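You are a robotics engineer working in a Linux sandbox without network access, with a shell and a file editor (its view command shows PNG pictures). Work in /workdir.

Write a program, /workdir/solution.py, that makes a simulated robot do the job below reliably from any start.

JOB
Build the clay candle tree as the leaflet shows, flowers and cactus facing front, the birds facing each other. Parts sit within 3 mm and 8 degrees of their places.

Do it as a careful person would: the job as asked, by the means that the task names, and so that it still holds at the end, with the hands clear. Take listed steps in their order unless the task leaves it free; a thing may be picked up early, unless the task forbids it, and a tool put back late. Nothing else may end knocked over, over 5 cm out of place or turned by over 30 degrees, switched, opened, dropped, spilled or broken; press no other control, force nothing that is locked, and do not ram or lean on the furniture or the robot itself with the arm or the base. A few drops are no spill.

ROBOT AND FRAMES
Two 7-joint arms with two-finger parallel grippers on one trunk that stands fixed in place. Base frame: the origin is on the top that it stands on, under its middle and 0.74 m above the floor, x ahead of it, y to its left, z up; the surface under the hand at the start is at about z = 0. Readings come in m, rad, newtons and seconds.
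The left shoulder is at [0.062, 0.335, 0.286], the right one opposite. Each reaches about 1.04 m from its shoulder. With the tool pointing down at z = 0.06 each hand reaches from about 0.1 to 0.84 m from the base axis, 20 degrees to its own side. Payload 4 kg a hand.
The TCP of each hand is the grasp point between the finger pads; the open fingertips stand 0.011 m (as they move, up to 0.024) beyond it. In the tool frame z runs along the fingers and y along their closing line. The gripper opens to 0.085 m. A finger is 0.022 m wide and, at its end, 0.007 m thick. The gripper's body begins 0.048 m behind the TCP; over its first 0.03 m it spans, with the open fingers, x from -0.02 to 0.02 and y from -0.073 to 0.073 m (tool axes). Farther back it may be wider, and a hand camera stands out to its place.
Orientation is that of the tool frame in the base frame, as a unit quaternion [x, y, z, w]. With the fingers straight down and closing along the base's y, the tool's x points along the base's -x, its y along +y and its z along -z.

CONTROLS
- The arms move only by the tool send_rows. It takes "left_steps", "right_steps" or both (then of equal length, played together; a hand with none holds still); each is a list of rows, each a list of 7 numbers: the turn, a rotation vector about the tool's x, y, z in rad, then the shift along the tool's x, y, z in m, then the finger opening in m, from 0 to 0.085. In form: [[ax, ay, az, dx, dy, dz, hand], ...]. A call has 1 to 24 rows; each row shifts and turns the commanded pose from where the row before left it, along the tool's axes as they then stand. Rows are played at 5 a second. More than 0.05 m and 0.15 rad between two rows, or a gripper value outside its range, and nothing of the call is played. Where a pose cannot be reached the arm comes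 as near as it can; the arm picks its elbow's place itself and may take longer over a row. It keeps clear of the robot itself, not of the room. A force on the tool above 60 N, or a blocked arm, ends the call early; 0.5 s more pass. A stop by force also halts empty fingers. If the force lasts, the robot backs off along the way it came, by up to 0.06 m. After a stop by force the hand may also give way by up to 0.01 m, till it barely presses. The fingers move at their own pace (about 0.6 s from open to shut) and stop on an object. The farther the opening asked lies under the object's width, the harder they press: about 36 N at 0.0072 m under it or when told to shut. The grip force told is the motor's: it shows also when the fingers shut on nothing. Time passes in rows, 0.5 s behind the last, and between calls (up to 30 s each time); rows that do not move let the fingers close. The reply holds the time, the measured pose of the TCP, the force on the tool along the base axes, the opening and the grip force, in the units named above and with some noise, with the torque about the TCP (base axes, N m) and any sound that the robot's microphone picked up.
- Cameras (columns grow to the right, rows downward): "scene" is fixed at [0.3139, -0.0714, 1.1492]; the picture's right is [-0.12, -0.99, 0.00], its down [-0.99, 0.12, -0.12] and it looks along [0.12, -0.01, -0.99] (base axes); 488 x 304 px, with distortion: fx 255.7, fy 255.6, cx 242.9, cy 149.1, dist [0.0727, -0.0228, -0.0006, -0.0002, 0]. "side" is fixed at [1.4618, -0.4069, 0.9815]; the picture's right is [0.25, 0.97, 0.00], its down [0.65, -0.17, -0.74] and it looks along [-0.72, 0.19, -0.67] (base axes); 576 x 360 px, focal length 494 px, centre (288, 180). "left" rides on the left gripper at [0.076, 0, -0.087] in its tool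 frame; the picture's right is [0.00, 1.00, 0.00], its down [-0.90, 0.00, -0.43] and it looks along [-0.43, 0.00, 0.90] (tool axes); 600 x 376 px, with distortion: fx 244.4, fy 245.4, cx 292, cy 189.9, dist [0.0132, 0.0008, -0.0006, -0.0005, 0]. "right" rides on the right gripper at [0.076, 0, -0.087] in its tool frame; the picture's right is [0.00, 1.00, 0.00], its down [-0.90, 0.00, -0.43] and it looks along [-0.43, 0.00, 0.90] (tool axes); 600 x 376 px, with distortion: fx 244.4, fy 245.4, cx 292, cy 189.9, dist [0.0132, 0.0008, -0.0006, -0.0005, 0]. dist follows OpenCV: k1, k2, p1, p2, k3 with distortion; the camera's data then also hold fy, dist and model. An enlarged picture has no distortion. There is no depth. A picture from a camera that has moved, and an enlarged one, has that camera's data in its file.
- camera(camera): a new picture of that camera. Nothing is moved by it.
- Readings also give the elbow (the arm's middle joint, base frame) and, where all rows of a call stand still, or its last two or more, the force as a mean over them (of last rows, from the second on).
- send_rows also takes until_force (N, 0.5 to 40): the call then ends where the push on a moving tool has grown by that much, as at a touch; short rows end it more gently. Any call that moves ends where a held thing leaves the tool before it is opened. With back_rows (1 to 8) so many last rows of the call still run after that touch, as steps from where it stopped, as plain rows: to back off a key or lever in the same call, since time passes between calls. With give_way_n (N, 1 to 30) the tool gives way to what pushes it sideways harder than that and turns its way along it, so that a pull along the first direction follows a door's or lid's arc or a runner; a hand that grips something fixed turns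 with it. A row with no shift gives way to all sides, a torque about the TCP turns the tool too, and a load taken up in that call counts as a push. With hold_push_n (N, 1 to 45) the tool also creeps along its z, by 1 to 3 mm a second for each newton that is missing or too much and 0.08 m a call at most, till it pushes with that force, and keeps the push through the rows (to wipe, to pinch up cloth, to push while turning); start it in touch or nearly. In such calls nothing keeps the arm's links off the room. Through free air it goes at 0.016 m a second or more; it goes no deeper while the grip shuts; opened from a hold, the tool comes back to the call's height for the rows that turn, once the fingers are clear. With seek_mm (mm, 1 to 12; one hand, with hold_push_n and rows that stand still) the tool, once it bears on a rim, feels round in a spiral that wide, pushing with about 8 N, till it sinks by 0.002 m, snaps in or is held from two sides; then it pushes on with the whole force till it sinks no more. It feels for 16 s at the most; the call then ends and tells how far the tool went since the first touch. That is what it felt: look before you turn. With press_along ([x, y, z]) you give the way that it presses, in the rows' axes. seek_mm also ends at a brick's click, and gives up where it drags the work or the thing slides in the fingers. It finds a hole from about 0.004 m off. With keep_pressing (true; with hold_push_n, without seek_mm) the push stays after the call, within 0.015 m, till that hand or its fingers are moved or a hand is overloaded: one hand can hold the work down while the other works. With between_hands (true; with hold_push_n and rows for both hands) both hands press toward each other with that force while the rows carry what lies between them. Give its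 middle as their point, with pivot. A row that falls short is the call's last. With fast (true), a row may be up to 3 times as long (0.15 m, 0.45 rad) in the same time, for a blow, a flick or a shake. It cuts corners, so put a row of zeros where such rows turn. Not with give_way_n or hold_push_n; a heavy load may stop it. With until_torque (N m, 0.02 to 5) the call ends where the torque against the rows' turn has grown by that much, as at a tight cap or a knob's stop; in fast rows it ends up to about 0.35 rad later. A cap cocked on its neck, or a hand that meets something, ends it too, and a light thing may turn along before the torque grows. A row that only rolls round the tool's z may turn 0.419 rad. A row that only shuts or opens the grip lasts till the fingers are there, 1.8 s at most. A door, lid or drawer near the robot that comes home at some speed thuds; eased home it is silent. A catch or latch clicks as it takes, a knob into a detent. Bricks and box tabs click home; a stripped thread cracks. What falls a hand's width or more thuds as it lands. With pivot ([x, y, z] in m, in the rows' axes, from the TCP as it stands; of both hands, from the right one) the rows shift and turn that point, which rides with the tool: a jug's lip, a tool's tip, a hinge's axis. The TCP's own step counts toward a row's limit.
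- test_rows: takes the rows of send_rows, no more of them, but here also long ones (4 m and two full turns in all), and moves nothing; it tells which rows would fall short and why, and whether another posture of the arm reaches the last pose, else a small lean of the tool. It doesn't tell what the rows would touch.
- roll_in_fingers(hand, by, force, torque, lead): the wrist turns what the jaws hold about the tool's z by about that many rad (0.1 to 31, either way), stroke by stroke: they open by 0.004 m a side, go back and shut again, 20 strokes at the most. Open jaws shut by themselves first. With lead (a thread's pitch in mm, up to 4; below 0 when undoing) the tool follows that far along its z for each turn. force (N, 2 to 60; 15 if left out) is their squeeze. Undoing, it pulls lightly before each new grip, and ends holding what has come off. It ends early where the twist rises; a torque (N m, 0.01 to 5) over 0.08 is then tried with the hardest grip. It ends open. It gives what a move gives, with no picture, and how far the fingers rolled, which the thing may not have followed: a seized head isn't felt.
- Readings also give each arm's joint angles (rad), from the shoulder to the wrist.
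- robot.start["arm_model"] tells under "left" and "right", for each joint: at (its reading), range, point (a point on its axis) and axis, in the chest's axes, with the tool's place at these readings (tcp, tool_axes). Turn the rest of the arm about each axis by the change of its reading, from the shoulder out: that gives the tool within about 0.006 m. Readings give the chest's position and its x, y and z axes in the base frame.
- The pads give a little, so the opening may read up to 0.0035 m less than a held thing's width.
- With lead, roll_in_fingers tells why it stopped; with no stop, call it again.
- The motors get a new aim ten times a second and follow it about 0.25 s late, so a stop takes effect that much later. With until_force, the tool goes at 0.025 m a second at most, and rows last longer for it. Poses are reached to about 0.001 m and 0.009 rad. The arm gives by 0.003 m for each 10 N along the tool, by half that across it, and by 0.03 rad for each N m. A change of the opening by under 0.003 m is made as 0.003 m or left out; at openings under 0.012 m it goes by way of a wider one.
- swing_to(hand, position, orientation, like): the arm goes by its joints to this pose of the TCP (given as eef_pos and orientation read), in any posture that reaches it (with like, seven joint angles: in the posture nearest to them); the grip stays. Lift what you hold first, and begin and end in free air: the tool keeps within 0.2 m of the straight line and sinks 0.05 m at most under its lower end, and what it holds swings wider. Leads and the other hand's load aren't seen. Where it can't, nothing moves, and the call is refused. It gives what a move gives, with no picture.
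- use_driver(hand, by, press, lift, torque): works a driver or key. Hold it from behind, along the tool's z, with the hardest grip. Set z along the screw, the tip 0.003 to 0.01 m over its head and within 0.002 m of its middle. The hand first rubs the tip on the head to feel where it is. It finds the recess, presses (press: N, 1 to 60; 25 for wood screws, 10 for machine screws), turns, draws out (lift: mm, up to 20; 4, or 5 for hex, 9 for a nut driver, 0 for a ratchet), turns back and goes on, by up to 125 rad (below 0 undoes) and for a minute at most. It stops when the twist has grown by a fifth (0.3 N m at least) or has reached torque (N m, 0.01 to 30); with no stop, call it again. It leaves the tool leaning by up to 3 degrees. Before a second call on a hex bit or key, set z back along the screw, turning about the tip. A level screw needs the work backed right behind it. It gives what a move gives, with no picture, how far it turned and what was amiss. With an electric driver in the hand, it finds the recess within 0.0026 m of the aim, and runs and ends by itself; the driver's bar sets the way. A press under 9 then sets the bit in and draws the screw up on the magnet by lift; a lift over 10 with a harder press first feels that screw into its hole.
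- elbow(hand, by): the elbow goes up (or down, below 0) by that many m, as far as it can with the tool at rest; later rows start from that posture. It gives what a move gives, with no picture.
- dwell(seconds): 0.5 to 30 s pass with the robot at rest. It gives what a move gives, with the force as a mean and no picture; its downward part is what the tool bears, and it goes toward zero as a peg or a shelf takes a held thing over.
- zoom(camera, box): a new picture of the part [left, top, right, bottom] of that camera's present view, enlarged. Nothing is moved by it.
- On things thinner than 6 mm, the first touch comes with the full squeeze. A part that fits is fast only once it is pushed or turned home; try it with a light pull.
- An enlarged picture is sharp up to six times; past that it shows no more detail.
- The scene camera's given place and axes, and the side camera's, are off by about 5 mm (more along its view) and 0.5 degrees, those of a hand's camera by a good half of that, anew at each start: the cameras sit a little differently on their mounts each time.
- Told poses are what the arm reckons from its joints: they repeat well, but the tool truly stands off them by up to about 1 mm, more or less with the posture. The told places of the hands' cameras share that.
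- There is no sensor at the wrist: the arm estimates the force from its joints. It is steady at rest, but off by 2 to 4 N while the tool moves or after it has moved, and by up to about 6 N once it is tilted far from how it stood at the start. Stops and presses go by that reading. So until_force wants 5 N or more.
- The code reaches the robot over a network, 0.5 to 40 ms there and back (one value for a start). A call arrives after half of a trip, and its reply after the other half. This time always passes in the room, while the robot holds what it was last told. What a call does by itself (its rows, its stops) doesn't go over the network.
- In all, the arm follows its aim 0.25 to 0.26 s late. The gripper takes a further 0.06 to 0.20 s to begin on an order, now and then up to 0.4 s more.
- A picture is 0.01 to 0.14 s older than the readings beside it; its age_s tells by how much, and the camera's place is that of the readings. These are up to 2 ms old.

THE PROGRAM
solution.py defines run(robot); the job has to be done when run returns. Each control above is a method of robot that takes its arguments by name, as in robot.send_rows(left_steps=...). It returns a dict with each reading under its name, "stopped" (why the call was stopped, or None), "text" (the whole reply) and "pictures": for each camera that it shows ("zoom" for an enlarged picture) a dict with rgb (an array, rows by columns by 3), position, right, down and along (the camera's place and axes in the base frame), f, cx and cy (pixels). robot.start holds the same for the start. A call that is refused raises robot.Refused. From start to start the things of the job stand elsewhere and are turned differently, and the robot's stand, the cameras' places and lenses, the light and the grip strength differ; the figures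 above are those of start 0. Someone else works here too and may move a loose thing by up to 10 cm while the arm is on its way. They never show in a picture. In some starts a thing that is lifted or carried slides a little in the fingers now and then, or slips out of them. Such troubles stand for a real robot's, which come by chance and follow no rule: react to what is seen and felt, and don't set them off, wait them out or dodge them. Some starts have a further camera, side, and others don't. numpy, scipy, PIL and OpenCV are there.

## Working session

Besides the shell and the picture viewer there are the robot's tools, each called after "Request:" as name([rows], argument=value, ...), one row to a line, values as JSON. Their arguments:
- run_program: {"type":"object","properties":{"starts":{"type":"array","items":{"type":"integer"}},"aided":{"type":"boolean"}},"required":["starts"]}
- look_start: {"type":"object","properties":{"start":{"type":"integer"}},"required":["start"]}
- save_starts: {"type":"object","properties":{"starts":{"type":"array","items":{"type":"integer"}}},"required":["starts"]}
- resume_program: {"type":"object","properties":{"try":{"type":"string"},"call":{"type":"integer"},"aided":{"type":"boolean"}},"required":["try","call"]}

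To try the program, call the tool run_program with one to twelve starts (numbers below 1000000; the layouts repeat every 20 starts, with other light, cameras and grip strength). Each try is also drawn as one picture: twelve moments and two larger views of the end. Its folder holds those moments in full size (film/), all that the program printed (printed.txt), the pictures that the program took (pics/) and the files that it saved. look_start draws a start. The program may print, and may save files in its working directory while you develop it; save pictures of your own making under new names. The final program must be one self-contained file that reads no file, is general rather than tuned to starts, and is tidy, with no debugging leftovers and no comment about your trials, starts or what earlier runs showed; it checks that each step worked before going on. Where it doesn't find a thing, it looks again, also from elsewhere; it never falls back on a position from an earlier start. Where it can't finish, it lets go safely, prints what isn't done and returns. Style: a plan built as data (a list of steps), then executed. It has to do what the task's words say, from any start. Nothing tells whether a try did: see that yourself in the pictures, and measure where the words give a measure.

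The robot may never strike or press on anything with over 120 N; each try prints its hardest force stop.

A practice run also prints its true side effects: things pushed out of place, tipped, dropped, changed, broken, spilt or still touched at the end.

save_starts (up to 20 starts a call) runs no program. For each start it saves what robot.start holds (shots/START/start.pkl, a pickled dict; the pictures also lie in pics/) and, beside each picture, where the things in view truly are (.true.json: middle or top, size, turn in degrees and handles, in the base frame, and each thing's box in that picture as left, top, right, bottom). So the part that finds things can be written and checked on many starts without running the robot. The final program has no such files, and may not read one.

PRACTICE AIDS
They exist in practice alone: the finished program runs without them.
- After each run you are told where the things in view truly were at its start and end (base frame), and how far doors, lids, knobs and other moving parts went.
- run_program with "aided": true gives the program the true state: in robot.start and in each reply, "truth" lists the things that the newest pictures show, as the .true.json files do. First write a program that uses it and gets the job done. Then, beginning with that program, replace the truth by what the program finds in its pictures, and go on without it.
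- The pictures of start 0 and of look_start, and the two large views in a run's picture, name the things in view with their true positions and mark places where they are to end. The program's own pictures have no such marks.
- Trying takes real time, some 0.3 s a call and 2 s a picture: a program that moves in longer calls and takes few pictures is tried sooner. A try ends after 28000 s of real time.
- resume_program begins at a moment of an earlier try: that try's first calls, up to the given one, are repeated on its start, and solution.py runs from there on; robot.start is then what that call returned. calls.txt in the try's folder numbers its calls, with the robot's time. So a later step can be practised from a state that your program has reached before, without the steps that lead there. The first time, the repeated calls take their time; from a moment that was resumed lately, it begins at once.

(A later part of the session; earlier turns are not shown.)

```bash
cd /workdir; cat src/80_body.py src/85_survey.py
```

```text
# ---------------------------------------------------------------- moving and looking

class Setback(Exception):
    """Something went otherwise than planned, so the step has to be tried again."""


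def arm_balls(arm, postures):
    tools, pivots, _ = arm.chain(np.array(postures))
    return np.concatenate([link_balls(pivots), [apply(tool, HAND_BALLS) for tool in tools]], 1)


def separation(arm, postures, places):
    """For each posture of an arm, about the gap that it leaves to balls of its size at these places."""
    return np.linalg.norm(arm_balls(arm, postures)[:, :, None] - places, axis=3).min((1, 2)) - 0.13


class Body:
    """Carries out moves and takes pictures, keeping the arms' states up to date."""

    def __init__(self, robot):
        self.robot = robot
        self.arms = [Arm(side, robot.start) for side in ("left", "right")]
        self.world = World(self.arms)
        self.lenses = {name: View.of(picture) for name, picture in robot.start["pictures"].items()}

    def other(self, arm):
        return self.arms[arm is self.arms[0]]

    def forgive(self):
        for arm in self.arms:
            arm.shunned = []

    def heed(self, arm, aim, reply):
        """Reads a move's reply and tells why it was stopped, if it was."""
        for either in self.arms:
            either.read(reply)
        distance, angle = gap_between(aim, arm.tool)
        arm.aim = arm.tool if reply["stopped"] or distance > 2.5 * MM or angle > 0.03 else aim
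        if arm.load:
            arm.load.pose = arm.tool @ arm.in_hand
            if arm.opening < LEAST_WIDTH:
                part, arm.load, self.world.upset = arm.load, None, True
                self.world.miss(part)
                if gap_between(flattened(part.pose), self.world.built["foot"].pose)[0] < 0.25:
                    self.world.doubt_all()
                raise Setback("the part slipped out")
        return reply["stopped"]

    def follow(self, arm, tools, **options):
        """Sends the rows that lead through these tool poses."""
        for batch in itertools.batched(tools, 24):
            steps = [inverse(one) @ other for one, other in zip([arm.aim, *batch], batch)]
            rows = [np.r_[turn_vector(step), step[:3, 3], arm.asked].tolist() for step in steps]
            stopped = self.heed(arm, batch[-1], self.robot.send_rows(**{arm.side + "_steps": rows}, **options))
            if stopped:
                return stopped
        return None

    def straight(self, arm, tool, stride=0.02, **options):
        distance, angle = gap_between(arm.aim, tool)
        count = 1 + int(max(distance / stride, angle / 0.1))
        return self.follow(arm, [blend(arm.aim, tool, (n + 1) / count) for n in range(count)], **options)

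    def settle(self, arm, tool):
        """Goes to a pose nearby through free air, and makes up for what the arm falls short by."""
        for _ in range(3):
            if self.straight(arm, tool):
                break
            if gap_between(arm.tool, tool)[0] < 1.3 * MM:
                return
            arm.aim = arm.tool
        arm.shunned.append(arm.joints)
        raise Setback("the hand cannot get there")

    def rise(self, arm):
        """Takes a hand that is down among things up, the way it came."""
        porch, height, arm.porch, arm.clear_height = arm.porch, arm.clear_height, None, None
        if porch is not None:
            self.straight(arm, porch, 0.01)
        if height is not None and height > arm.aim[2, 3]:
            self.straight(arm, raised(arm.aim, height - arm.aim[2, 3]))

    def grip(self, arm, opening):
        if opening != arm.asked:
            arm.asked = opening
            self.follow(arm, [arm.aim])

    def swing(self, arm, goal):
        """Swings by the joints, in pieces that stay near enough to a straight line."""
        tools = arm.chain(np.linspace(arm.joints, goal, 3 + int(12 * effort(arm.joints, goal))))[0]
        way = tools[:, :3, 3]
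        line = np.linspace(way[0], way[-1], len(way))
        if np.linalg.norm(way - line, axis=1).max() > 0.12 or way[:, 2].min() < line[:, 2].min() - 0.03:
            self.swing(arm, (arm.joints + goal) / 2)
            return self.swing(arm, goal)
        try:
            stopped = self.heed(arm, tools[-1], self.robot.swing_to(
                hand=arm.side, position=way[-1].tolist(), like=goal.tolist(),
                orientation=Rotation.from_matrix(tools[-1, :3, :3]).as_quat().tolist()))
        except self.robot.Refused:
            stopped = self.follow(arm, arm.chain(np.linspace(arm.joints, goal, 2 * len(way)))[0][1:])
        if stopped:
            raise Setback("the arm was stopped on its way")

    def go(self, arm, goal, obstacles):
        path = route(arm, goal, obstacles)
        for posture in path:
            self.swing(arm, posture)
            arm.trail.append(posture)
        return bool(path)

    def park(self, arm, gap, places):
        """Folds an arm away, if need be, to leave a gap to these places."""
        if arm.tool[2, 3] > 0.28 and separation(arm, [arm.joints], places)[0] > gap:
            return
        parked = np.array([(turn, *folded[1:6], arm.joints[6]) for folded in FOLDED
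                           for turn in np.arange(-2.8, 2.9, 0.2)])
        obstacles = Obstacles.of(self.world, arm)
        parked = parked[obstacles.allow(arm, parked)]
        nearness = np.exp(-np.minimum(separation(arm, parked, places), gap + 0.05) / 0.06)
        for goal in parked[np.argsort(effort(parked, arm.joints) + 20 * nearness)[:4]]:
            if effort(arm.joints, goal) < 0.3 or self.go(arm, goal, obstacles):
                return

    def travel(self, arm, goal, *later):
        """Brings an arm to a posture, with the other one out of its way there and `later`."""
        path = route(arm, goal, Obstacles.of(self.world, arm, other=False))
        legs = [np.linspace(*ends, 6)[1:] for ends in itertools.pairwise([arm.joints, *path, *later])]
        for gap in (0.1, 0.3) if path else ():
            self.park(self.other(arm), gap, arm_balls(arm, np.concatenate(legs)).reshape(-1, 3))
            obstacles = Obstacles.of(self.world, arm)
            if obstacles.rooms(arm, goal[None], arm.cloud())[0, :2].min() > 0 and self.go(arm, goal, obstacles):
                return
        arm.shunned.append(goal[:4])
        raise Setback("there is no free way")

    def look_at(self, point, distance, arms, tilt=15, aside=0.0):
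        """Brings a point into the picture of one of the arms, from a side it has not yet seen."""
        options = []
        for arm in arms:
            sight = arm.mount[:3, 3] + distance * arm.mount[:3, :3] @ unit(np.array([aside, -0.15, 1]))
            tools = np.array([pose(point) @ pointing_down(direction * DEG, tilt * DEG) @ pose(-sight)
                              for direction in ALL_ROUND])
            postures = arm.reach(tools)
            tools, postures = tools[np.isfinite(postures[:, 0])], postures[np.isfinite(postures[:, 0])]
            if len(postures):
                free = Obstacles.of(self.world, arm, other=False).allow(arm, postures)
                earlier = [side for spot, side in arm.looks if np.linalg.norm(spot - point) < 0.1]
                sameness = sum(np.maximum(tools[:, :3, 1] @ side, 0) ** 2 for side in earlier)
                costs = effort(arm.joints, postures) + 8 * sameness + arm.strain(postures)
                options += [(cost, arm, posture) for cost, posture in zip(costs[free], postures[free])]
        if not options:
            return None
        _, arm, posture = min(options, key=lambda option: option[0])
        self.travel(arm, posture)
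        arm.looks.append((point, arm.tool[:3, 1]))
        return arm

    def camera_frame(self, camera):
        return next((arm.tool @ arm.mount for arm in self.arms if arm.side == camera), self.lenses[camera].frame)

    def view_of(self, camera, picture):
        view = View.of(picture, self.lenses[camera].grey, self.world.robot())
        view.frame = self.camera_frame(camera)
        return view

    def wide(self, camera, picture=None):
        """A whole picture, which also tells how this camera shows grey."""
        view = self.view_of(camera, picture or self.robot.camera(camera=camera)["pictures"][camera])
        grey = self.world.table_colour(view)
        if grey is not None or view.grey is None:
            view.grey = self.lenses[camera].grey = np.median(view.rgb, (0, 1)) if grey is None else grey
        return view

    def enlarged(self, camera, points, most=6):
        """A picture that is enlarged as far as it still holds the points."""
        lens = self.lenses[camera]
        lens.frame = self.camera_frame(camera)
        pixels = np.clip(lens.project(points), 0, lens.size)
        half = lens.size / 2 * np.clip(((np.ptp(pixels, axis=0) + 16) / lens.size).max(), 1 / most, 1)
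        middle = np.clip((pixels.min(0) + pixels.max(0)) / 2, half, lens.size - half)
        reply = self.robot.zoom(camera=camera, box=np.r_[middle - half, middle + half].round(2).tolist())
        return self.view_of(camera, reply["pictures"]["zoom"])


# ---------------------------------------------------------------- finding and measuring things

CHANCE_FIT, GOOD_FIT, LEAST_LIKENESS = 0.3, 0.45, 0.25
MOST_TURN, MOST_SWAY = 5 * DEG, 1.8 * MM
MOUNT_PLAY = freedom(np.eye(4), (3, 3, 4), (0.4, 0.4, 0.4))


def standing_play(shift, turn, lean=0.1):
    return freedom(np.eye(4), (shift, shift, 0.3), (lean, lean, turn))


def resting_play(kind, frame):
    if lean_of(frame) < UPRIGHT:
        return standing_play(4, 10 * kind.has_front)
    return standing_play(4, 12, 0.7)


def level_with(tool):
    """The tool's turn as it would be without its lean."""
    return pointing_down(np.arctan2(tool[1, 1], tool[0, 1]), 0)


class Surveyor:
    """Keeps the knowledge of the world true with the hands' cameras."""

    def __init__(self, body):
        self.body, self.world, self.arms = body, body.world, body.arms

    def inspect(self, camera):
        """Takes a wide look, and closer ones at all that is coloured and not yet well known."""
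        view = self.body.wide(camera)
        if not self.world.built:
            self.world.find_furniture(view)
        self.world.notice(view)
        spots = self.world.unexplained(view)
        for _ in range(3):
            if not len(spots) or self.world.complete():
                break
            pixels = view.project(spots)
            together = (np.abs(pixels[:, None] - pixels) < view.size / 8).all(2)
            chosen = together[together.sum(1).argmax()]
            self.world.notice(self.body.enlarged(camera, spots[chosen], 3))
            spots = spots[~chosen]
        return view

    def explore(self, point, distance, arms, *aim):
        """Inspects a place from a new side; the result is the wide view, if an arm got there."""
        arm = self.body.look_at(point, distance, arms, *aim)
        return arm and self.inspect(arm.side)

    def search(self, kind, near=(), count=1):
        """Looks round, from ever new places, till so many loose parts of this kind are known."""
        sweep = [apply(self.world.table, (x, y, 0)) for y in (-0.15, 0.1) for x in (0, 0.35, -0.35)]
        places, followed = [(point, 0.42) for point in [*near, *sweep]], [UP]
        while len(self.world.loose(kind)) < count:
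            if not places or len(followed) > 10:
                self.world.upset = True
                raise Setback(f"no {kind.name} is to be seen")
            view = self.explore(*places.pop(0), self.arms)
            for spot in self.world.unexplained(view, [kind.colour])[:2] if view else []:
                if np.linalg.norm(followed - spot, axis=1).min() > 0.08:
                    followed.append(spot)
                    places.insert(0, (spot, 0.28))

    def look_for_missed(self):
        """Looks over the parts that are in doubt on the tree, and for those that have gone astray."""
        self.review()
        while self.world.missed:
            part = self.world.missed.pop()
            place = part.middle() * (1, 1, 0)
            self.search(part.kind, [place, place], self.world.unbuilt(part.kind))

    def calibrate(self, arm):
        """Learns how an arm's camera sits from its finger pads and from several views of the foot."""
        self.search(FOOT)
        foot = max(self.world.loose(FOOT), key=lambda part: part.worth)
        foot_views, pad_views, openings = [], [], []
        for distance, tilt, aside in ((0.36, 10, -0.55), (0.36, 10, 0.55), (0.3, 35, 0)):
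            if self.explore(foot.middle() - UP * 0.03, distance, [arm], tilt, aside):
                foot_views.append(self.body.enlarged(arm.side, foot.points()))
                pad_views.append(self.body.enlarged(arm.side, corners_of(arm.hand()[:2])))
                openings.append(arm.opening / MM)
                pad_views[-1].frame, pad_views[-1].robot = arm.mount, hand_solids(openings[-1])[2:]
        if len(foot_views) < 2:
            raise Setback("the foot cannot be looked at")
        first = refine(pad_views, pads(np.mean(openings), BLACK), np.eye(4), FIXED, (), (6, 3, 1.5, 1), MOUNT_PLAY)
        if first.agreement < GOOD_FIT:
            first = Fit(None, 0, 0, np.eye(4), MOUNT_PLAY)
        views, frame = [view.moved(first.mount) for view in foot_views], foot.pose
        for reaches in ((14, 7, 3), (7, 3, 1.5, 1)):
            fit = refine(views, FOOT.solids, flattened(frame), standing_play(12, 3),
                         self.world.around(foot), reaches, first.mount_free)
            frame = keyed_turn([view.moved(fit.mount) for view in views], FOOT, fit.pose)
        if fit.agreement < GOOD_FIT:
            foot.worth = 0
            raise Setback("the foot could not be measured")
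        foot.pose, foot.worth = fit.pose, 1
        arm.mount, arm.calibrated = arm.mount @ first.mount @ fit.mount, True

    def get_ready(self):
        """Learns the furniture, the cameras' mounts and the foot."""
        if self.world.unexplored > LOOSE_HEIGHT:
            for camera in ("scene", "left", "right"):
                self.world.find_furniture(self.body.wide(camera, self.body.robot.start["pictures"][camera]))
            self.explore(apply(self.world.table, (0, 0.1, 0)), 0.5, self.arms)
            self.world.find_furniture(self.body.wide("scene"))
            self.world.unexplored = LOOSE_HEIGHT
        for arm in sorted(self.arms, key=lambda arm: gap_between(arm.tool, self.world.table)[0]):
            if not arm.calibrated:
                self.calibrate(arm)
        foot = max(self.world.loose(FOOT), key=lambda part: part.worth)
        foot.base = self.world.built["foot"] = foot

    def measure(self, part, views, play, reaches=(4, 2, 1), borne=()):
        """Fits a part, with those `borne` by it, to the views, and tells whether that went well."""
        solids = part.kind.solids + [s for other in borne for s in turned(other.solids(), inverse(part.pose))]
        fit = refine(views, solids, part.pose, play, self.world.around(part, *borne), reaches)
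        if fit.agreement > GOOD_FIT:
            self.world.move(part, fit.pose)
        return fit.agreement > GOOD_FIT

    def measure_foot(self, views, *play):
        """Measures the foot with what is on its pins or, if that does not show, the tree as a whole."""
        foot = self.world.built["foot"]
        self.world.move(foot, flattened(foot.pose))
        whole = [part for part in self.world.built.values() if part is not foot]
        on_pins = [part for part in whole if part.base is foot and part.step.place[2] == DISC_TOP]
        return any(self.measure(foot, views, *play, borne=borne) for borne in (on_pins, whole))

    def measure_seated(self, part, views, play, reaches=(4, 2, 1)):
        """Measures a built part, which may be off its seat by `play` (mm, lean and turn in degrees)."""
        shift, lean, turn = play
        self.world.reseat(part)
        free = freedom(part.pose, [shift] * 3, (lean, lean, turn * part.kind.has_front))
        return self.measure(part, views, free, reaches)

    def measure_tree(self, views, base):
        """Measures the foot and then, one by one, the parts from there up to `base`."""
        if base.kind is not FOOT:
            self.measure_tree(views, base.base)
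            self.measure_seated(base, views, (0.3, 0.3, 1.5))
        elif not self.measure_foot(views, standing_play(2, 0.5)):
            self.world.tree_astray = True
            raise Setback("the tree is not where it was")

    def find_tree(self):
        foot = self.world.built["foot"]
        arm = self.body.look_at(foot.middle() - UP * 0.05, 0.45, [arm for arm in self.arms if not arm.load])
        if arm:
            self.world.follow_tree(self.body.wide(arm.side))
            view = self.body.enlarged(arm.side, foot.points(), 2)
            self.world.tree_astray = not self.measure_foot([view], standing_play(12, 4), (14, 7, 3, 1.5))
        if self.world.tree_astray:
            raise Setback("the tree is not to be found")

    def relocate(self, arm, part):
        """Measures a part from close by, before it is taken."""
        kind = part.kind
        self.world.notice(self.body.wide(arm.side))
        if part in self.world.parts and part.kind is kind:
            view = self.body.enlarged(arm.side, part.points(), 4)
            frames = [part.pose] + (self.world.other_rests(view, part) if self.world.upset else [])
            fits = [refine([view], kind.solids, frame, resting_play(kind, frame), self.world.around(part),
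                           (6, 3, 1.5)) for frame in frames]
            fit = max(fits, key=lambda fit: (fit.agreement - CHANCE_FIT) * fit.length)
            if fit.agreement > GOOD_FIT:
                part.pose = kind.nearest_alike(fit.pose, part.pose)
                if len(kind.keys) and part.upright():
                    part.pose = keyed_turn([view], kind, part.pose)
                    self.measure(part, [view], standing_play(1, 3), (1, 0.7))
                part.worth = FULL_WORTH
                return
        if part.kind is kind:
            self.world.miss(part)
        raise Setback(f"the {kind.name} is not where it was")

    def note_load(self, arm, part):
        """Measures how a part sits between the fingers that have just closed on it, if it does."""
        view = self.body.enlarged(arm.side, part.points())
        play = (freedom(level_with(arm.tool), (0.3, 1.5, 0.3), (0, 0, 8 * bool(part.kind.symmetry)))
                if part.upright() else freedom(np.eye(4), (2, 2, 1), (4, 4, 8)))
        fits = self.measure(part, [view], play, (3, 1.5, 0.8))
        arm.in_hand, arm.as_taken = inverse(arm.tool) @ part.pose, (view, arm.tool, part.pose)
        return fits

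    def check_load(self, arm):
        """Follows how the held part has slid in the fingers, and tells whether it could."""
        part, (before, tool, frame) = arm.load, arm.as_taken
        centre = apply(frame, UP * apply(inverse(frame), tool[:3, 3])[2])
        free = np.r_[freedom(level_with(tool), (1.2, 0.4, 4), (0.7, 4, 0)),
                     freedom(frame, (0, 0, 0), (0, 0, 7 * bool(part.kind.symmetry)))]
        now = self.body.enlarged(arm.side, part.points())
        twist, alike = slide_between(before, now, turned(part.kind.solids, frame), centre, free)
        if alike > LEAST_LIKENESS:
            arm.in_hand = inverse(tool) @ nudged(pose(centre), twist) @ shifted(frame, -centre)
            part.pose = arm.tool @ arm.in_hand
        return alike > LEAST_LIKENESS

    def past_load(self, arm, points):
        """An enlarged picture in which the held part counts as a piece of the robot."""
        view = self.body.enlarged(arm.side, points)
        view.robot += arm.carried()
        return view

    def bough_yields(self, arm):
        """Whether the load presses the long bough down, which has some play on the rod."""
        bough, place = self.world.built["long bough"], arm.load.pose[:3, 3]
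        borne = self.world.borne_by(bough)
        view = self.past_load(arm, bough.points()[np.linalg.norm(bough.points() - place, axis=1) < 0.09])
        solids = turned([s for part in [bough] + borne for s in part.solids()], inverse(bough.pose))
        fit = refine([view], solids, bough.pose, freedom(bough.pose, [0.3] * 3, (0.5, 3, 0.7)),
                     self.world.around(bough, *borne), (8, 4, 2, 1))
        return fit.agreement < GOOD_FIT or place[2] - apply(fit.pose @ inverse(bough.pose), place)[2] > 3.5 * MM

    def judge(self, part, view):
        """Lifts the doubt on a built part as far as a view shows it on its seat."""
        if self.measure_seated(part, [view], (0.6, 1.5, 5), (4, 2, 1.2)):
            sway = gap_between(part.pose, self.world.straightening(part) @ part.pose)[0]
            askew = part.kind not in BOUGHS and abs(self.world.off_turn(part)) > MOST_TURN
            part.state = min(part.state, CROOKED if askew or sway > MOST_SWAY else RIGHT)

    def review(self):
        """Looks at the built parts in doubt from several sides, till each is seen to sit right.

        Those that are never seen on their seats count as missed.
        """
        built = list(self.world.built.values())
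        parts = [part for part in built if part.state == DOUBTFUL]
        for tilt in (35, 25, 15, 5):
            parts = [part for part in parts if part.state != RIGHT]
            if not parts:
                return
            middle = np.concatenate([part.points() for part in parts]).mean(0)
            arm = self.body.look_at(middle, 0.3, self.arms, tilt)
            if arm:
                view = self.body.enlarged(arm.side, np.concatenate([part.points() for part in built]))
                self.measure_tree([view], self.world.built["foot"])
                for bough in [part for part in built if part.kind in BOUGHS and part not in parts]:
                    self.measure_seated(bough, [view], (0.3, 0.3, 1.5))
                for part in parts:
                    close = len(parts) < 5 and part.kind not in BOUGHS
                    self.judge(part, self.body.enlarged(arm.side, part.points(), 4) if close else view)
        for part in parts:
            if part.state == DOUBTFUL and part in self.world.parts:
                self.world.upset = True
                self.world.miss(part)
```

```bash
cd /workdir; cat src/90_builder.py; cat dev/hooks.py; ls runs/021_start91; cat runs/021_start91/printed.txt | head
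```

```text
# ---------------------------------------------------------------- building

HOVER, DROP, SIDESTEP = 4 * MM, 0.3 * MM, 0.06
TRIES, ADJUSTMENTS, MOVES_ASIDE = 9, 2, 3

# Where a part is tried in turn if it does not go on: ahead and across (mm), and turned (degrees).
PIN_PROBES = [(0, 0, 0), (1.8, 0, 0), (-1.8, 0, 0), (1, 1.6, 0), (-1, -1.6, 0), (-1, 1.6, 0), (1, -1.6, 0)]
ROD_PROBES = [(0, 0, 0), (0, 0, 5), (0, 0, -5), (1.5, 0, 10), (-1.5, 0, -10)]


class Builder:
    """Works through the plan."""

    def __init__(self, robot):
        self.body = Body(robot)
        self.eyes = Surveyor(self.body)
        self.world, self.arms = self.body.world, self.body.arms

    # ------------------------------------------------------------ taking

    def site_of(self, part, frame, most=None):
        """The site of a part that is to be taken: in its best grip and from above, if that leaves room."""
        choices = ([holds_of(part.kind, grip) for grip in range(len(part.kind.grips))]
                   if lean_of(frame) < UPRIGHT else side_holds(part.kind, frame) or [[]])
        for holds, sidestep in itertools.product(choices[:most], (0, SIDESTEP)):
            site = Site(self.world, part, frame, holds, self.arms, sidestep=sidestep)
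            if best_ways(site):
                break
        return site

    def hemmed_in(self, part, frame):
        """Whether the growing tree will leave little room to take a part from this pose."""
        if lean_of(frame) > UPRIGHT or gap_between(frame, self.world.built["foot"].pose)[0] > 0.26:
            return False
        turn = max(number for number, step in enumerate(PLAN) if step.kind is part.kind)
        site = Site(self.world.grown(PLAN[:turn]), part, frame, holds_of(part.kind), self.arms)
        ways = best_ways(site)
        return not ways or site.room(ways[0]) < FINGER_ROOM + 2 * MM

    def approach(self, part, *goal):
        """Brings an open hand over a part, in a hold that also suits the site of its `goal`."""
        arm = ways = None
        for _ in range(5):
            if not ways:
                site = self.site_of(part, part.pose)
                ways = best_ways(site, *goal)
            if not ways:
                raise Setback(f"there is no way to take the {part.kind.name}")
            way, opening = ways[0], (ways[0].hold.width + OPENING_PLAY) * MM
            if way.arm is arm and effort(arm.joints, way.posture) < 0.4:
                self.body.grip(arm, opening)
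                self.body.settle(arm, way.top)
                return way
            arm = way.arm
            self.body.grip(arm, min(opening, arm.asked))
            self.body.travel(arm, *[way.posture for way in ways])
            self.body.grip(arm, opening)
            self.eyes.relocate(arm, part)
            still = np.less(gap_between(site.frame, part.pose), (4 * MM, 6 * DEG)).all()
            ways = still and best_ways(Site(self.world, part, part.pose, [way.hold], [arm], 0, site.sidestep), *goal)
        raise Setback(f"the {part.kind.name} does not keep still")

    def pinch(self, part, *goal):
        """Closes a hand on a part and returns its arm."""
        way = self.approach(part, *goal)
        arm = way.arm
        arm.width, arm.clear_height = way.hold.width, arm.aim[2, 3]
        stopped = self.body.straight(arm, way.porch, until_force=8)
        if not stopped and gap_between(way.porch, way.tool)[0] > MM:
            arm.porch, stopped = way.porch, self.body.straight(arm, way.tool, until_force=8)
        if not stopped and gap_between(arm.tool, way.tool)[0] < 4 * MM:
            self.body.grip(arm, 0)
            if abs(arm.opening - arm.width * MM) < 4 * MM and self.eyes.note_load(arm, part):
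                return arm
        arm.shunned.append(way.posture)
        self.let_go(arm, arm.width)
        raise Setback(f"the fingers did not get hold of the {part.kind.name}")

    def pick(self, part, *goal):
        arm = self.pinch(part, *goal)
        arm.load = part
        self.body.rise(arm)
        return arm

    def let_go(self, arm, width):
        arm.load = None
        self.body.grip(arm, (width + OPENING_PLAY) * MM)
        self.body.rise(arm)

    # ------------------------------------------------------------ setting down

    def bring(self, arm, frame, turns, width, depth=0.0):
        """Takes the load to high over a pose, in one of these turns, however it slides on the way.

        The result tells whether it is still known how the load sits in the fingers.
        """
        for _ in range(3):
            planned = arm.in_hand
            ways = best_ways(Site(self.world, arm.load, frame, holds_now(arm, turns, [width]), [arm], depth))
            if not ways:
                raise Setback(f"there is no way to set the {arm.load.kind.name} down")
            self.body.travel(arm, ways[0].posture)
            known = self.eyes.check_load(arm)
            if np.less(gap_between(planned, arm.in_hand), (2.5 * MM, 4 * DEG)).all():
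                break
        arm.clear_height = arm.aim[2, 3]
        return known

    def suits(self, part, frame, goal):
        """Whether a part that is left in this pose can be taken on from there."""
        if lean_of(frame) > UPRIGHT:
            return best_ways(self.site_of(part, frame, 1))
        return not self.hemmed_in(part, flattened(frame)) and best_ways(self.site_of(part, flattened(frame)), *goal)

    def put_down(self, arm, *goal):
        """Sets the load on a free part of the table, so that it can be taken from there to `goal`."""
        part, holds = arm.load, holds_now(arm, [0], range(arm.width, 73, 7))
        rests = rests_in(part.kind, inverse(arm.in_hand), arm.width)
        for frame in (frame for _, rest in rests for frame in stands_for(self.world, arm, rest)[:20]):
            ways = best_ways(Site(self.world, part, frame, holds, [arm]))
            if ways and not arm.mistrust(ways[0].posture) and self.suits(part, frame, goal):
                break
        else:
            raise Setback(f"there is no place for the {part.kind.name}")
        width = ways[0].hold.width
        if self.bring(arm, frame, [0], width):
            self.world.notice(self.body.wide(arm.side))
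        others = Obstacles(self.world, [other.points() for other in self.world.parts if other is not part])
        if others.room(apply(frame, part.kind.points), 0.01).min() < 0.01:
            raise Setback("the place is taken")
        tool = frame @ inverse(arm.in_hand)
        self.body.settle(arm, raised(tool, arm.clear_height - tool[2, 3]))
        self.body.straight(arm, tool, 4 * MM, until_force=7)
        self.let_go(arm, width)
        part.pose, part.worth = flattened(part.pose) if part.upright() else part.pose, 0
        self.eyes.relocate(arm, part)

    def over_seat(self, arm, height, probe=(0, 0, 0)):
        """The pose of the tool that holds the load so high over its seat."""
        part, (*aside, turn) = arm.load, probe
        frame = part.kind.nearest_alike(self.world.seat(part.step), part.pose) @ pose(UP * height, UP * turn * DEG)
        return shifted(frame @ inverse(arm.in_hand), level_with(arm.tool)[:3, :2] @ aside * MM)

    def lower(self, arm, probe):
        """Lowers the load onto its seat, and tells whether it got there.

        Far out on the long bough it may press only lightly, or the tree would tip.
        """
        part, depth = arm.load, arm.load.step.depth * MM
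        seat = self.world.seat(part.step)
        far_out = np.linalg.norm((seat - self.world.built["foot"].pose)[:2, 3]) > 0.12
        height = depth
        for _ in range(5):
            entering = depth - height < 0.02 < depth - 0.01
            goal = self.over_seat(arm, depth - 0.024 if entering else DROP, probe)
            stride = 1.5 * MM if depth - height < 0.02 else 4 * MM
            stopped = self.body.straight(arm, goal, stride, until_force=5 if far_out else 8)
            before, height = height, apply(inverse(seat), part.pose[:3, 3])[2]
            if height < 4 * MM:
                return not (far_out and self.eyes.bough_yields(arm))
            if stopped and (height > depth - 6 * MM or before - height < 2.5 * MM):
                break
        return False

    def seat_load(self, arm):
        """Measures the tree and the load against each other, and sets the load on its seat."""
        part, step = arm.load, arm.load.step
        base, depth = self.world.built[step.base], step.depth * MM
        overview = self.eyes.past_load(arm, np.r_[base.points(), self.world.built["foot"].points()])
        self.eyes.measure_tree([overview], base)
        self.world.notice(overview)
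        for probe in ROD_PROBES if depth > 0.02 else PIN_PROBES:
            self.body.settle(arm, self.over_seat(arm, depth + HOVER))
            if not self.eyes.check_load(arm):
                break
            near = base.points()[np.linalg.norm(base.points() - part.pose[:3, 3], axis=1) < 0.04]
            self.eyes.measure_tree([overview, self.eyes.past_load(arm, np.r_[part.points(), near])], base)
            self.body.settle(arm, self.over_seat(arm, depth + HOVER / 2, probe))
            if self.lower(arm, probe):
                self.eyes.check_load(arm)
                return
            self.body.straight(arm, self.over_seat(arm, depth + HOVER, probe))
        raise Setback(f"the {part.kind.name} does not go on")

    def leave_straight(self, arm, part):
        """Leads a seated part, and with it the bough under it, to where it belongs, and lets go."""
        change = self.world.straightening(part)
        if gap_between(part.pose, change @ part.pose)[0] < 0.7 * MM:
            change = np.eye(4)
        frame = change @ part.pose @ yawed(-self.world.off_turn(part))
        if not np.less(gap_between(part.pose, frame), (0.7 * MM, 1.5 * DEG)).all():
            self.body.straight(arm, frame @ inverse(part.pose) @ arm.aim, 2 * MM, until_force=8)
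            self.world.move(part.base, change @ part.base.pose)
            self.world.move(part, frame)
        self.let_go(arm, arm.width)
        part.state = DOUBTFUL
        self.eyes.judge(part, self.body.enlarged(arm.side, part.points(), 4))
        part.state = RIGHT if part.state == RIGHT else DOUBTFUL

    def place(self, arm, step):
        part, symmetry = arm.load, step.kind.symmetry
        turns = range(0, 360, 360 // symmetry if symmetry else 15)
        part.step = step
        if not self.bring(arm, self.world.seat(step), turns, arm.width, step.depth * MM):
            raise Setback(f"the {part.kind.name} has shifted too far in the fingers")
        try:
            self.seat_load(arm)
        except Setback:
            if arm.load is None:  # it has slipped out right over its seat, and may well be on it
                self.world.parts.append(self.world.missed.pop())
                self.world.build_in(part, step)
            raise
        arm.load = None
        self.world.build_in(part, step)
        self.leave_straight(arm, part)

    # ------------------------------------------------------------ the work

    def add(self, step):
        """Builds a step's part in; or first stands one up anew, if none can go straight there."""
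        self.eyes.search(step.kind)
        seat = self.world.seat(step)
        parts = sorted(self.world.loose(step.kind), key=lambda part: gap_between(part.pose, seat)[0])
        options = []
        for part in parts:
            site = self.site_of(part, part.pose)
            goal = Site(self.world, part, seat, holds_of(step.kind), self.arms, step.depth * MM)
            if part.upright() and best_ways(site, goal):
                return self.place(self.pick(part, goal), step)
            options.append((part, site, goal))
        for part, site, goal in options:
            if best_ways(site) and best_ways(goal):
                return self.put_down(self.pick(part), goal)
        return self.make_room(part, part.pose if best_ways(goal) else seat, part)

    def make_room(self, part, frame, kept=None):
        """Moves away the loose part, other than `kept`, that stands nearest to a pose of this one."""
        own = cKDTree(apply(frame, part.kind.points))
        gaps = {other: own.query(other.points())[0].min() for other in self.world.loose() if other is not kept}
        for other in sorted(gaps, key=gaps.get):
            if gaps[other] < 0.06 and best_ways(self.site_of(other, other.pose)):
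                return self.put_down(self.pick(other))
        self.eyes.explore(part.middle(), 0.28, self.arms)
        raise Setback(f"there is no room to move the {part.kind.name}")

    def in_the_way(self):
        """The parts to be moved before the long bough goes on, as they could hardly be taken later."""
        later = {step.kind for step in PLAN if step.base != "foot" or step.place[2] > TRUNK_TOP}
        return [part for part in self.world.loose() if "long bough" not in self.world.built
                and part.kind in later and part.worth > GOOD_WORTH and self.hemmed_in(part, part.pose)]

    def adjust(self, step):
        part = self.world.built[step.name]
        self.leave_straight(self.pinch(part), part)
        self.world.doubt_all()

    def clear_up(self):
        """Deals with all that an earlier setback has left behind."""
        for arm in self.arms:
            self.body.rise(arm)
        if self.world.tree_astray:
            self.eyes.find_tree()
        for arm in self.arms:
            if arm.load:
                self.put_down(arm)
        self.eyes.look_for_missed()

    def attempt(self, action, *arguments):
        """Carries out an action and tells whether it went without a setback."""
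        try:
            action(*arguments)
        except (Setback, self.body.robot.Refused) as setback:
            print(f"setback: {setback}")
            return False
        return True

    def work(self):
        """Takes the first step that is not done, again and again, and at last looks over the whole tree."""
        tries, adjusted, reviewed = Counter(), Counter(), False
        if not any(self.attempt(self.eyes.get_ready) for _ in range(TRIES)):
            return
        while any(self.attempt(self.clear_up) for _ in range(TRIES)):
            built = self.world.built
            step = next((step for step in PLAN if step.name not in built
                         or built[step.name].state == CROOKED and adjusted[step.name] < ADJUSTMENTS), None)
            if step is None and reviewed or step and tries[step.name] == TRIES:
                return
            part = next((part for part in self.in_the_way() if tries[part] < MOVES_ASIDE), None)
            if step is None:
                self.world.doubt_all()
                reviewed = True
            elif part:
                tries[part] += 1
                self.attempt(self.make_room, part, part.pose)
            elif step.name in built:
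                adjusted[step.name] += 1
                self.attempt(self.adjust, step)
            else:
                tries[step.name] += 1
                if self.attempt(self.add, step):
                    self.body.forgive()

    def withdraw(self, arm):
        """Empties a hand, at worst by setting its load down right where it is, and takes it off the tree."""
        self.body.rise(arm)
        for _ in range(3):
            if arm.load:
                self.attempt(self.put_down, arm)
        if arm.load:
            arm.clear_height = arm.aim[2, 3]
            self.body.straight(arm, raised(arm.aim, -arm.load.points()[:, 2].min()), 4 * MM, until_force=6)
            self.let_go(arm, arm.width)
        if self.world.built:
            self.body.park(arm, 0.05, np.array([part.middle() for part in self.world.built.values()]))


def run(robot):
    builder = Builder(robot)
    builder.work()
    for arm in builder.arms:
        builder.attempt(builder.withdraw, arm)
    built = builder.world.built
    undone = [step.name for step in PLAN if step.name not in built or built[step.name].state != RIGHT]
    print("not done: " + ", ".join(undone) if undone else "the candle tree is built")


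# ================= development instrumentation (not part of the final program)
import time as _time, pickle as _pickle, traceback as _tb
_FITS = []
_ST = {"n": 0, "t": 0.0, "pics": 0, "truth": None}
_T0 = _time.process_time()


def _f(x, d=1):
    return np.array2string(np.round(np.asarray(x, float), d), separator=",", suppress_small=True, max_line_width=300).replace(" ", "")


def _log(*a):
    line = f"{_ST['n']:4d} {_ST['t']:6.1f} " + " ".join(str(x) for x in a)
    with open("log.txt", "a") as f:
        f.write(line + "\n")


def _d(a, b):
    c = inverse(a) @ b
    return _f(c[:3, 3] / MM) + _f(turn_vector(c) / DEG)


def _events(old, new):
    if len(old) != len(new) or [t["name"] for t in old] != [t["name"] for t in new]:
        return
    loads = [a.load.middle() for a in _ST.get("arms", []) if a.load]
    for a, b in zip(old, new):
        d = np.linalg.norm(np.subtract(a["centre"], b["centre"]))
        if (d > 0.004 or abs(a["tilt"] - b["tilt"]) > 5) and not any(np.linalg.norm(m - a["centre"]) < 0.012 for m in loads):
            _log("EVENT", a["name"], _f(np.multiply(a["centre"], 1000), 0), "->", _f(np.multiply(b["centre"], 1000), 0), "yaw", a["yaw"], b["yaw"], "tilt", b["tilt"])


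def _true(part):
    pts = part.kind.points
    mid = apply(part.pose, (pts.min(0) + pts.max(0)) / 2 * (part.kind is BIRD, 0, 0) + UP * _HEIGHT.get(part.kind, part.kind.height) / 2)
    t = min(_ST["truth"] or [{"centre": (9, 9, 9)}], key=lambda t: np.linalg.norm(t["centre"] - mid))
    if np.linalg.norm(t["centre"] - mid) > 0.015:
        return "-"
    sym = part.kind.symmetry
    return _f((t["centre"] - mid) / MM) + (" yaw %.1f" % wrap(t["yaw"] - yaw_of(part.pose) / DEG, 360 / sym) if sym else "") + f" tilt {t['tilt']}"


_HEIGHT = {}


class _Proxy:
    def __init__(self, robot):
        self._r, self.start, self.Refused, self.replies = robot, robot.start, robot.Refused, []

    def __getattr__(self, name):
        def call(**kw):
            try:
                r = getattr(self._r, name)(**kw)
            except self.Refused as e:
                _log("REFUSED", name, str(e)[:200])
                self.replies.append((name, kw, str(e)))
                raise
            _ST["n"] += 1
            _ST["t"] = r.get("t", _ST["t"])
            if r.get("truth"):
                _events(_ST["truth"] or [], r["truth"])
                _ST["truth"] = r["truth"]
            self.replies.append((name, kw, {k: v for k, v in r.items() if k != "pictures"}))
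            if r.get("stopped"):
                _log("STOPPED", name, r["stopped"])
            return r
        return call


def _wrap(cls, name, after=None, before=None):
    old = getattr(cls, name)

    def new(self, *a, **k):
        keep = before(self, *a, **k) if before else None
        out = old(self, *a, **k)
        if after:
            after(self, keep, out, *a, **k)
        return out
    setattr(cls, name, new)


def _overlay(view, solids, others, name):
    im = np.ascontiguousarray(view.rgb[..., ::-1].astype(np.uint8))
    e = outline(view, solids, others)
    if e:
        im[:] = (255 * (im / 255.0) ** 0.6).astype(np.uint8)
        px = view.project(e.points)
        sc = view.focal / np.median(view.local(e.points)[:, 2]) * MM
        off, plain = find_edges(view, e, px, max(2, int(sc)), int(2.5 + 0.4 * sc))
        for (x, y), o, p in zip(px.astype(int), off, plain):
            im[max(y, 0), max(x, 0)] = (0, 255, 255) if p > 0.3 and abs(o) < np.hypot(1, 0.5 * sc) else (0, 0, 255) if p > 0.3 else (255, 0, 0)
    cv2.imwrite(name, im, [cv2.IMWRITE_JPEG_QUALITY, 92])


_refine = refine


def refine(views, solids, guess, free, others=(), reaches=(4, 2, 1), mount_free=np.zeros((0, 6)), **k):
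    fit = _refine(views, solids, guess, free, others, reaches, mount_free, **k)
    name = next((kind.name for kind in KIT if kind.solids[0] is solids[0]), "?")
    _log("  fit", name, len(views), "agree %.2f" % fit.agreement, "moved", _d(guess, fit.pose),
         "at", _f(fit.pose[:3, 3] / MM), "yaw %.1f lean %.1f" % (yaw_of(fit.pose) / DEG, lean_of(fit.pose) / DEG),
         *(["mount", _d(np.eye(4), fit.mount)] if len(mount_free) else []))
    _FITS.append((_ST["n"], name, [(v.frame, v.focal, v.centre, v.size, v.grey, [tuple(s) for s in v.robot], getattr(v, "call", None)) for v in views], [tuple(s) for s in solids], guess, free, [tuple(s) for s in others], reaches, fit.pose, fit.agreement))
    if views:
        _overlay(views[-1].moved(fit.mount), turned(solids, fit.pose), others, _ST.get("dir", "") + f"ov_{_ST['n']:04d}_{name.replace(' ', '_')}.jpg")
    return fit


_wrap(Body, "straight", lambda s, k, out, arm, tool, *a, **kw: _log("  straight", arm.side[0], "%.1f" % (k / MM), "err", _f((arm.tool - tool)[:3, 3] / MM), _f(turn_vector(arm.tool @ inverse(tool)) / DEG), "F", _f(arm.force), kw or ""),
      lambda s, arm, tool, *a, **kw: gap_between(arm.tool, tool)[0])
_wrap(Body, "view_of", lambda s, k, out, *a: setattr(out, "call", _ST["n"]))
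_wrap(Body, "grip", lambda s, k, out, arm, o: _log("  grip", arm.side[0], o, "->", arm.opening, "drift", _d(k, arm.tool)), lambda s, arm, o: arm.tool)
_wrap(Body, "swing", lambda s, k, out, arm, goal: _log("  swing", arm.side[0], _f(goal, 2), "off %.2f" % np.abs(goal - arm.joints).max(), _f(arm.tool[:3, 3] / MM, 0)))
def _desc(p):
    return f"{p.kind.name.replace(' ', '_')}{_f(p.pose[:2, 3] / MM, 0).replace('.', '')}{p.worth:.2f}" + ("L" if lean_of(p.pose) > 0.3 else "")


def _noticed(s, k, out, *a, **kw):
    old = {p: (kind, at, d) for p, kind, at, d in k}
    news = ["-" + d for p, (_, _, d) in old.items() if p not in s.parts]
    news += [("~" if p in old else "+") + _desc(p) for p in s.parts if p not in old or old[p][0] is not p.kind or np.linalg.norm(old[p][1] - p.pose[:3, 3]) > 0.012]
    if news:
        _log("  notice", *news)


_wrap(World, "notice", _noticed, lambda s, *a, **kw: [(p, p.kind, p.pose[:3, 3].copy(), _desc(p)) for p in s.parts])
_wrap(Surveyor, "get_ready", lambda s, k, out: _log("READY", len(s.world.parts), *sorted(map(_desc, s.world.parts))))
_wrap(World, "find_furniture", lambda s, k, out, *a: _log("  furniture", _f(s.table[:2, 3] / MM, 0), "%.0f" % (yaw_of(s.table) / DEG), _f(s.leaflet[:2, 3] / MM, 0), "%.0f" % (yaw_of(s.leaflet) / DEG)))
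_wrap(Builder, "add", before=lambda s, step: _log("STEP", step.name, "cpu %.0f" % (_time.process_time() - _T0)))
_wrap(Builder, "make_room", before=lambda s, part, f, *k: _log("NOTE make_room", _desc(part), len(k)))
_wrap(Builder, "adjust", before=lambda s, step: _log("NOTE adjust", step.name))
_wrap(Builder, "put_down", before=lambda s, arm, *g: _log("NOTE put_down", arm.load.kind.name, len(g)))
_wrap(Surveyor, "review", before=lambda s: (lambda d: d and _log("NOTE review", *(d if len(d) < 3 else [len(d)])))([p.step.name for p in s.world.built.values() if p.state == DOUBTFUL]))
_wrap(Surveyor, "judge", lambda s, k, out, part, view: _log("  judge", part.step.name, part.state, _d(part.kind.nearest_alike(s.world.seat(part.step), part.pose), part.pose), "sway %.1f" % (gap_between(part.pose, s.world.straightening(part) @ part.pose)[0] / MM), "true", _true(part)))
_wrap(Surveyor, "bough_yields", lambda s, k, out, arm: out and _log("NOTE bough yields"))
_wrap(World, "miss", before=lambda s, part: _log("NOTE miss", _desc(part)))
_wrap(Surveyor, "calibrate", lambda s, k, out, arm: _log("CALIBRATED", arm.side, _d(k, arm.mount), _f(arm.mount[:3, 3] / MM)), lambda s, arm: arm.mount)
_wrap(Surveyor, "check_load", lambda s, k, out, arm, *a: _log("  in hand", _f(arm.in_hand[:3, 3] / MM), "change", _d(k, arm.in_hand), "true", _true(arm.load), "foot", _true(s.world.built["foot"]), "alike %.2f" % _ST["alike"]), lambda s, arm, *a: arm.in_hand)
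_wrap(Builder, "place", lambda s, k, out, arm, step, *a: _log("PLACED", step.name, "true", _true(s.world.built[step.name]), "base", _true(s.world.built[step.base])))
_wrap(Builder, "lower", lambda s, k, out, arm, probe: _log("  lowered", out, probe, "height %.1f" % (apply(inverse(s.world.seat(arm.load.step)), arm.load.pose[:3, 3])[2] / MM)))
_slide_between = slide_between


def slide_between(*a):
    out = _slide_between(*a)
    _ST["alike"] = out[1]
    return out


_wrap(Body, "__init__", lambda s, *a: _ST.update(arms=s.arms))
_init = Setback.__init__


def _setback(self, *a):
    _log("SETBACK", *a)
    _init(self, *a)


Setback.__init__ = _setback
_run = run


def run(robot):
    proxy = _Proxy(robot)
    try:
        _run(proxy)
    except Exception:
        _log(_tb.format_exc())
        print(_tb.format_exc()[-1500:])
    else:
        print(" " * 3000)
    _log("END cpu %.0f" % (_time.process_time() - _T0))
    _pickle.dump(_FITS, open("fits.pkl", "wb"))
    _pickle.dump(proxy.replies, open("replies.pkl", "wb"))
    _pickle.dump({k: v for k, v in robot.start.items() if k != "pictures"}, open("start.pkl", "wb"))


def _dump_state(body):
    w = body.world
    parts = list(w.parts) + [p for p in w.missed if p not in w.parts]
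    def num(p): return None if p is None else parts.index(p) if p in parts else None
    def view(v): return (v.frame, v.focal, v.centre, v.size, v.rgb.astype(np.uint8), v.grey, [tuple(s) for s in v.robot])
    arms = []
    for a in body.arms:
        d = dict(a.__dict__); d["load"] = num(a.load)
        d["as_taken"] = a.as_taken and a.load and (view(a.as_taken[0]), *a.as_taken[1:])
        arms.append(d)
    return dict(parts=[(p.kind.name, p.pose, p.worth, num(p.base), p.step and p.step.name, p.state) for p in parts], n=len(w.parts),
                built={k: num(p) for k, p in w.built.items()}, missed=[num(p) for p in w.missed], arms=arms,
                world={k: getattr(w, k) for k in ("table", "leaflet", "upset", "tree_astray", "unexplored")},
                lenses={k: (v.frame, v.focal, v.centre, v.size, v.grey) for k, v in body.lenses.items()})


def _load_state(body, s):
    kinds, steps, w = {k.name: k for k in KIT}, {t.name: t for t in PLAN}, body.world
    parts = [Part(kinds[k], f, worth) for k, f, worth, *_ in s["parts"]]
    for p, (_, _, _, base, step, state) in zip(parts, s["parts"]):
        p.base, p.step, p.state = None if base is None else parts[base], steps.get(step), state
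    w.parts, w.built, w.missed = parts[:s["n"]], {k: parts[n] for k, n in s["built"].items()}, [parts[n] for n in s["missed"]]
    w.__dict__.update(s["world"])
    for a, d in zip(body.arms, s["arms"]):
        a.__dict__.update(d)
        a.shunned, a.looks = list(a.shunned), list(a.looks)
        a.load = None if d["load"] is None else parts[d["load"]]
        if d["as_taken"]:
            (fr, fo, c, sz, rgb, g, rob), *rest = d["as_taken"]
            a.as_taken = (View(fr, fo, c, sz, rgb.astype(np.float32), g, [Solid(*q) for q in rob]), *rest)
    for k, (fr, fo, c, sz, g) in s["lenses"].items():
        body.lenses[k] = View(fr, fo, c, sz, None, g)


_wrap(Body, "__init__", lambda s, *a: _ST.update(body=s))
_wrap(Setback, "__init__", lambda s, *a: _pickle.dump(_dump_state(_ST["body"]), open(f"state_{_ST['n']}.pkl", "wb")))
_wrap(Builder, "put_down", before=lambda s, *a: _pickle.dump(_dump_state(_ST["body"]), open(f"state_{_ST['n']}_put.pkl", "wb")))
calls.txt
film
film.png
pics
printed.txt
solution.py
swing_to 681.4 [-0.1444, -0.7794, 0.3306] None
swing_to 683.9 [-0.1443, -0.7794, 0.3305] None
swing_to 685.2 [-0.0508, -0.8085, 0.3079] None
swing_to 686.8 [0.0159, -0.8242, 0.2873] stopped (right hand): the force on the tool passed its limit at 88 N (the readings are from after the stop); the commanded pose is now the measured one
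```

```bash
cd /workdir; cat dev/t44.py; cat dev/lib.py; cat dev/st.py; cat dev/t32.py; cat dev/ed.py
```

```text
from st import *
exec(open('/workdir/dev/t42.py').read().split("if __name__")[0].replace("[12,10,2.5,6,.01,.01]","[6,6,1.5,.01,.01,.01]").replace("0,0,0,58,420,297.","0,0,0,61.5,421,302.").replace("range(14)","range(8)").replace("rect(-4),rect(4)","rect(-3),rect(3)"))
for r in sorted(glob.glob('/workdir/runs/020_start*')+glob.glob('/workdir/runs/016_start*'))[int(sys.argv[1])::2]:
    run=str(int(r.split('/')[-1][:3]))+'.'+r.split('start')[-1]
    ready=int([l for l in open(r+'/log.txt') if 'READY' in l][0].split()[0])
    V=[];first=None;t=time.time()
    for c,b,cam,z,pic in replay(run,ready):
        if not z:
            v=b.wide(cam,pic());b.world.find_furniture(v)
            if cam=='scene': first=b.world.leaflet;tb=b.world.table
    w=b.world;t=time.time()-t
    m,c,e=fit([v for v,_ in w.whites],w.leaflet);d=inverse(w.leaflet)@first;dt=inverse(w.table)@tb
    print(run,len(w.whites),'ref',f1(m[:3]),'first',f1([*d[:2,3]/MM,yaw_of(d)/DEG]),'table',f1([*dt[:2,3]/MM,yaw_of(dt)/DEG]),'%.0fs'%t,flush=True)
import glob,sys
sys.path.insert(0,'/workdir/dev')
from common import loadpic,load,truth
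from montage import mont
for _f in sorted(glob.glob('/workdir/src/*.py')):
    exec(compile(open(_f).read(),_f,'exec'),globals())
NM={'clay tree foot':'foot','clay cactus':'cactus','clay pineapple':'pineapple','yellow clay flower':'yellow flower','pink clay flower':'pink flower','clay bird':'bird','candle cup':'cup','red candle':'candle'}
KN={k.name:k for k in KIT}
def edge_overlay(im,view,solids,col=(0,255,255),scale=1):
    v=View(view.frame,view.focal*scale,view.centre*scale,view.size*scale)
    d,w=render(v,solids)
    e=(w!=np.roll(w,1,0))|(w!=np.roll(w,1,1))
    im[e]=col
    return im

import pickle,os,re,time
def rundir(n):
    a,*b=str(n).split('.')
    return glob.glob(f'/workdir/runs/{int(a):03d}_'+(f'start{b[0]}' if b else '*'))[0]
def start_of(n):
    r=rundir(n)
    st=pickle.load(open(r+'/start.pkl','rb')) if os.path.exists(r+'/start.pkl') else dict(load(int(r.split('start')[-1])))
    st['pictures']={os.path.basename(f)[4:-4]:loadpic(f) for f in glob.glob(r+'/pics/000_*.png')}
    return st
def calls_of(n):
    """yields (call number, name, kw, reply with pictures)"""
    r=rundir(n);files=[f for f in sorted(glob.glob(r+'/pics/*.png'),key=lambda f:int(os.path.basename(f).split('_')[0])) if not os.path.basename(f).startswith('000_')];i=0;c=0
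    for name,kw,rep in pickle.load(open(r+'/replies.pkl','rb')):
        if isinstance(rep,str): yield c,name,kw,rep;continue
        c+=1
        if name in('camera','zoom'):
            f=files[i];i+=1;rep['file']=f
        yield c,name,kw,rep
class Fake:
    class Refused(Exception): pass
    def __init__(s,n): s.start=start_of(n)
def replay(n,upto=10**9):
    """yields (call, body, camera, is_zoom, picture loader)"""
    b=Body(Fake(n))
    for cam in('scene','left','right'): b.world.find_furniture(b.wide(cam,b.robot.start['pictures'][cam]))
    for c,name,kw,rep in calls_of(n):
        if c>upto: break
        if isinstance(rep,str): continue
        if 'left_eef_pos' in rep:
            for a in b.arms: a.read(rep)
        if 'file' in rep and rep['file'] is not None: yield c,b,kw['camera'],name=='zoom',(lambda f=rep['file']:loadpic(f))
def hooks():
    os.makedirs('/tmp/ov',exist_ok=True)
    for f in glob.glob('/tmp/ov/*'): os.remove(f)
    exec(open('/workdir/dev/hooks.py').read().replace('with open("log.txt", "a") as f:\n        f.write(line + "\\n")','print(line)'),globals())
    _ST['dir']='/tmp/ov/'
def fits_of(n):
    """the fits of a run with their views rebuilt; and the tool poses per call"""
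    files={};reps={}
    for c,name,kw,rep in calls_of(n):
        if isinstance(rep,str): continue
        reps[c]=(name,kw,rep)
        if 'file' in rep: files[c]=rep['file']
    def mk(v):
        frame,focal,centre,size,grey,robot,call=v
        rgb=View.of(loadpic(files[call])).rgb
        return View(frame,focal,centre,size,rgb,grey,[Solid(*s) for s in robot])
    out=[]
    for c,name,views,solids,guess,free,others,reaches,p,agree in pickle.load(open(rundir(n)+'/fits.pkl','rb')):
        out.append(dict(c=c,name=name,views=(lambda views=views:[mk(v) for v in views]),solids=[Solid(*s) for s in solids],guess=guess,free=free,others=[Solid(*s) for s in others],reaches=reaches,pose=p,agree=agree))
    return out,reps
def tool_of(reps,c,side):
    while side+'_eef_pos' not in reps[c][2]: c-=1
    r=reps[c][2];return pose(r[side+'_eef_pos'],Rotation.from_quat(r[side+'_orientation']).as_matrix())
def f1(x,d=1): return np.array2string(np.round(np.asarray(x,float),d)+0,separator=',',suppress_small=True,max_line_width=300).replace(' ','')
from lib import *
exec(open('/workdir/dev/state.py').read())
def builder(run,n):
    B=Builder(Fake(run));_load_state(B.body,pickle.load(open(rundir(run)+f'/state_{n}.pkl','rb')));return B
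if __name__=='__main__':
  for run,n in(('16.47',164),('16.45',496)):
    B=builder(run,n);w=B.world
    arm=next(a for a in B.arms if a.load);part=arm.load
    tool=inverse(arm.in_hand)
    print(run,part.kind.name,'tool in part',f1(tool[:3,3]/MM),'z',f1(tool[:3,2],2),'y',f1(tool[:3,1],2),'x',f1(tool[:3,0],2),'width',arm.width)
    t=time.time();S=stands_for(w,arm);print(len(S),time.time()-t)
    width=arm.width
    for frame in S[:12]:
        site=Site(w,part,frame,holds_now(arm,[0],range(width,73,7)),[arm])
        print(f1(frame[:3,3]/MM),'lean %.1f'%(lean_of(frame)/DEG),len(site.ways),[f1(site.room(x)/MM) for x in site.ways],'pad',f1(site.pad_level/MM),'low',f1(apply(site.tools[0],hand_points(width+OPENING_PLAY,3.5))[:,2].min()/MM))
"""t32.py run n kind: why a part cannot be taken"""
from st import *
B=builder(sys.argv[1],sys.argv[2]);w=B.world
for part in w.loose(KN[sys.argv[3]]):
    if part.upright() and len(sys.argv)<5: continue
    print(f1(part.pose[:3,3]/MM),'lean %.1f'%(lean_of(part.pose)/DEG),'axis',f1(part.pose[:3,2],2),'x',f1(part.pose[:3,0],2),'low %.1f'%(part.points()[:,2].min()/MM),'table',f1(apply(inverse(w.table),part.middle())/MM,0),'leaflet %.0f'%(cKDTree(apply(w.leaflet,LEAFLET_POINTS)).query(part.points())[0].min()/MM),
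      'near',[(p.kind.name,round(d/MM)) for p in w.parts if p is not part and (d:=cKDTree(p.points()).query(part.points())[0].min())<.05])
    for hs in side_holds(part.kind,part.pose):
        for ss in(0,SIDESTEP):
            s=Site(w,part,part.pose,hs,w.arms,sidestep=ss);r=sorted({round(s.room(x)/MM,1) for x in s.ways})
            print('  ',len(hs),ss,len(s.ways),f1(r[-4:]))
def sub(f,a,b,n=1):
    import glob
    if not f.endswith('.py'): f=glob.glob(f'/workdir/src/{f}*.py')[0]
    s=open(f).read();assert a in s,(f,a);open(f,'w').write(s.replace(a,b,n))
def between(f,a,b,new):
    import glob
    if not f.endswith('.py'): f=glob.glob(f'/workdir/src/{f}*.py')[0]
    s=open(f).read();i=s.index(a);j=s.index(b,i+1) if b else len(s);open(f,'w').write(s[:i]+new+s[j:])
```

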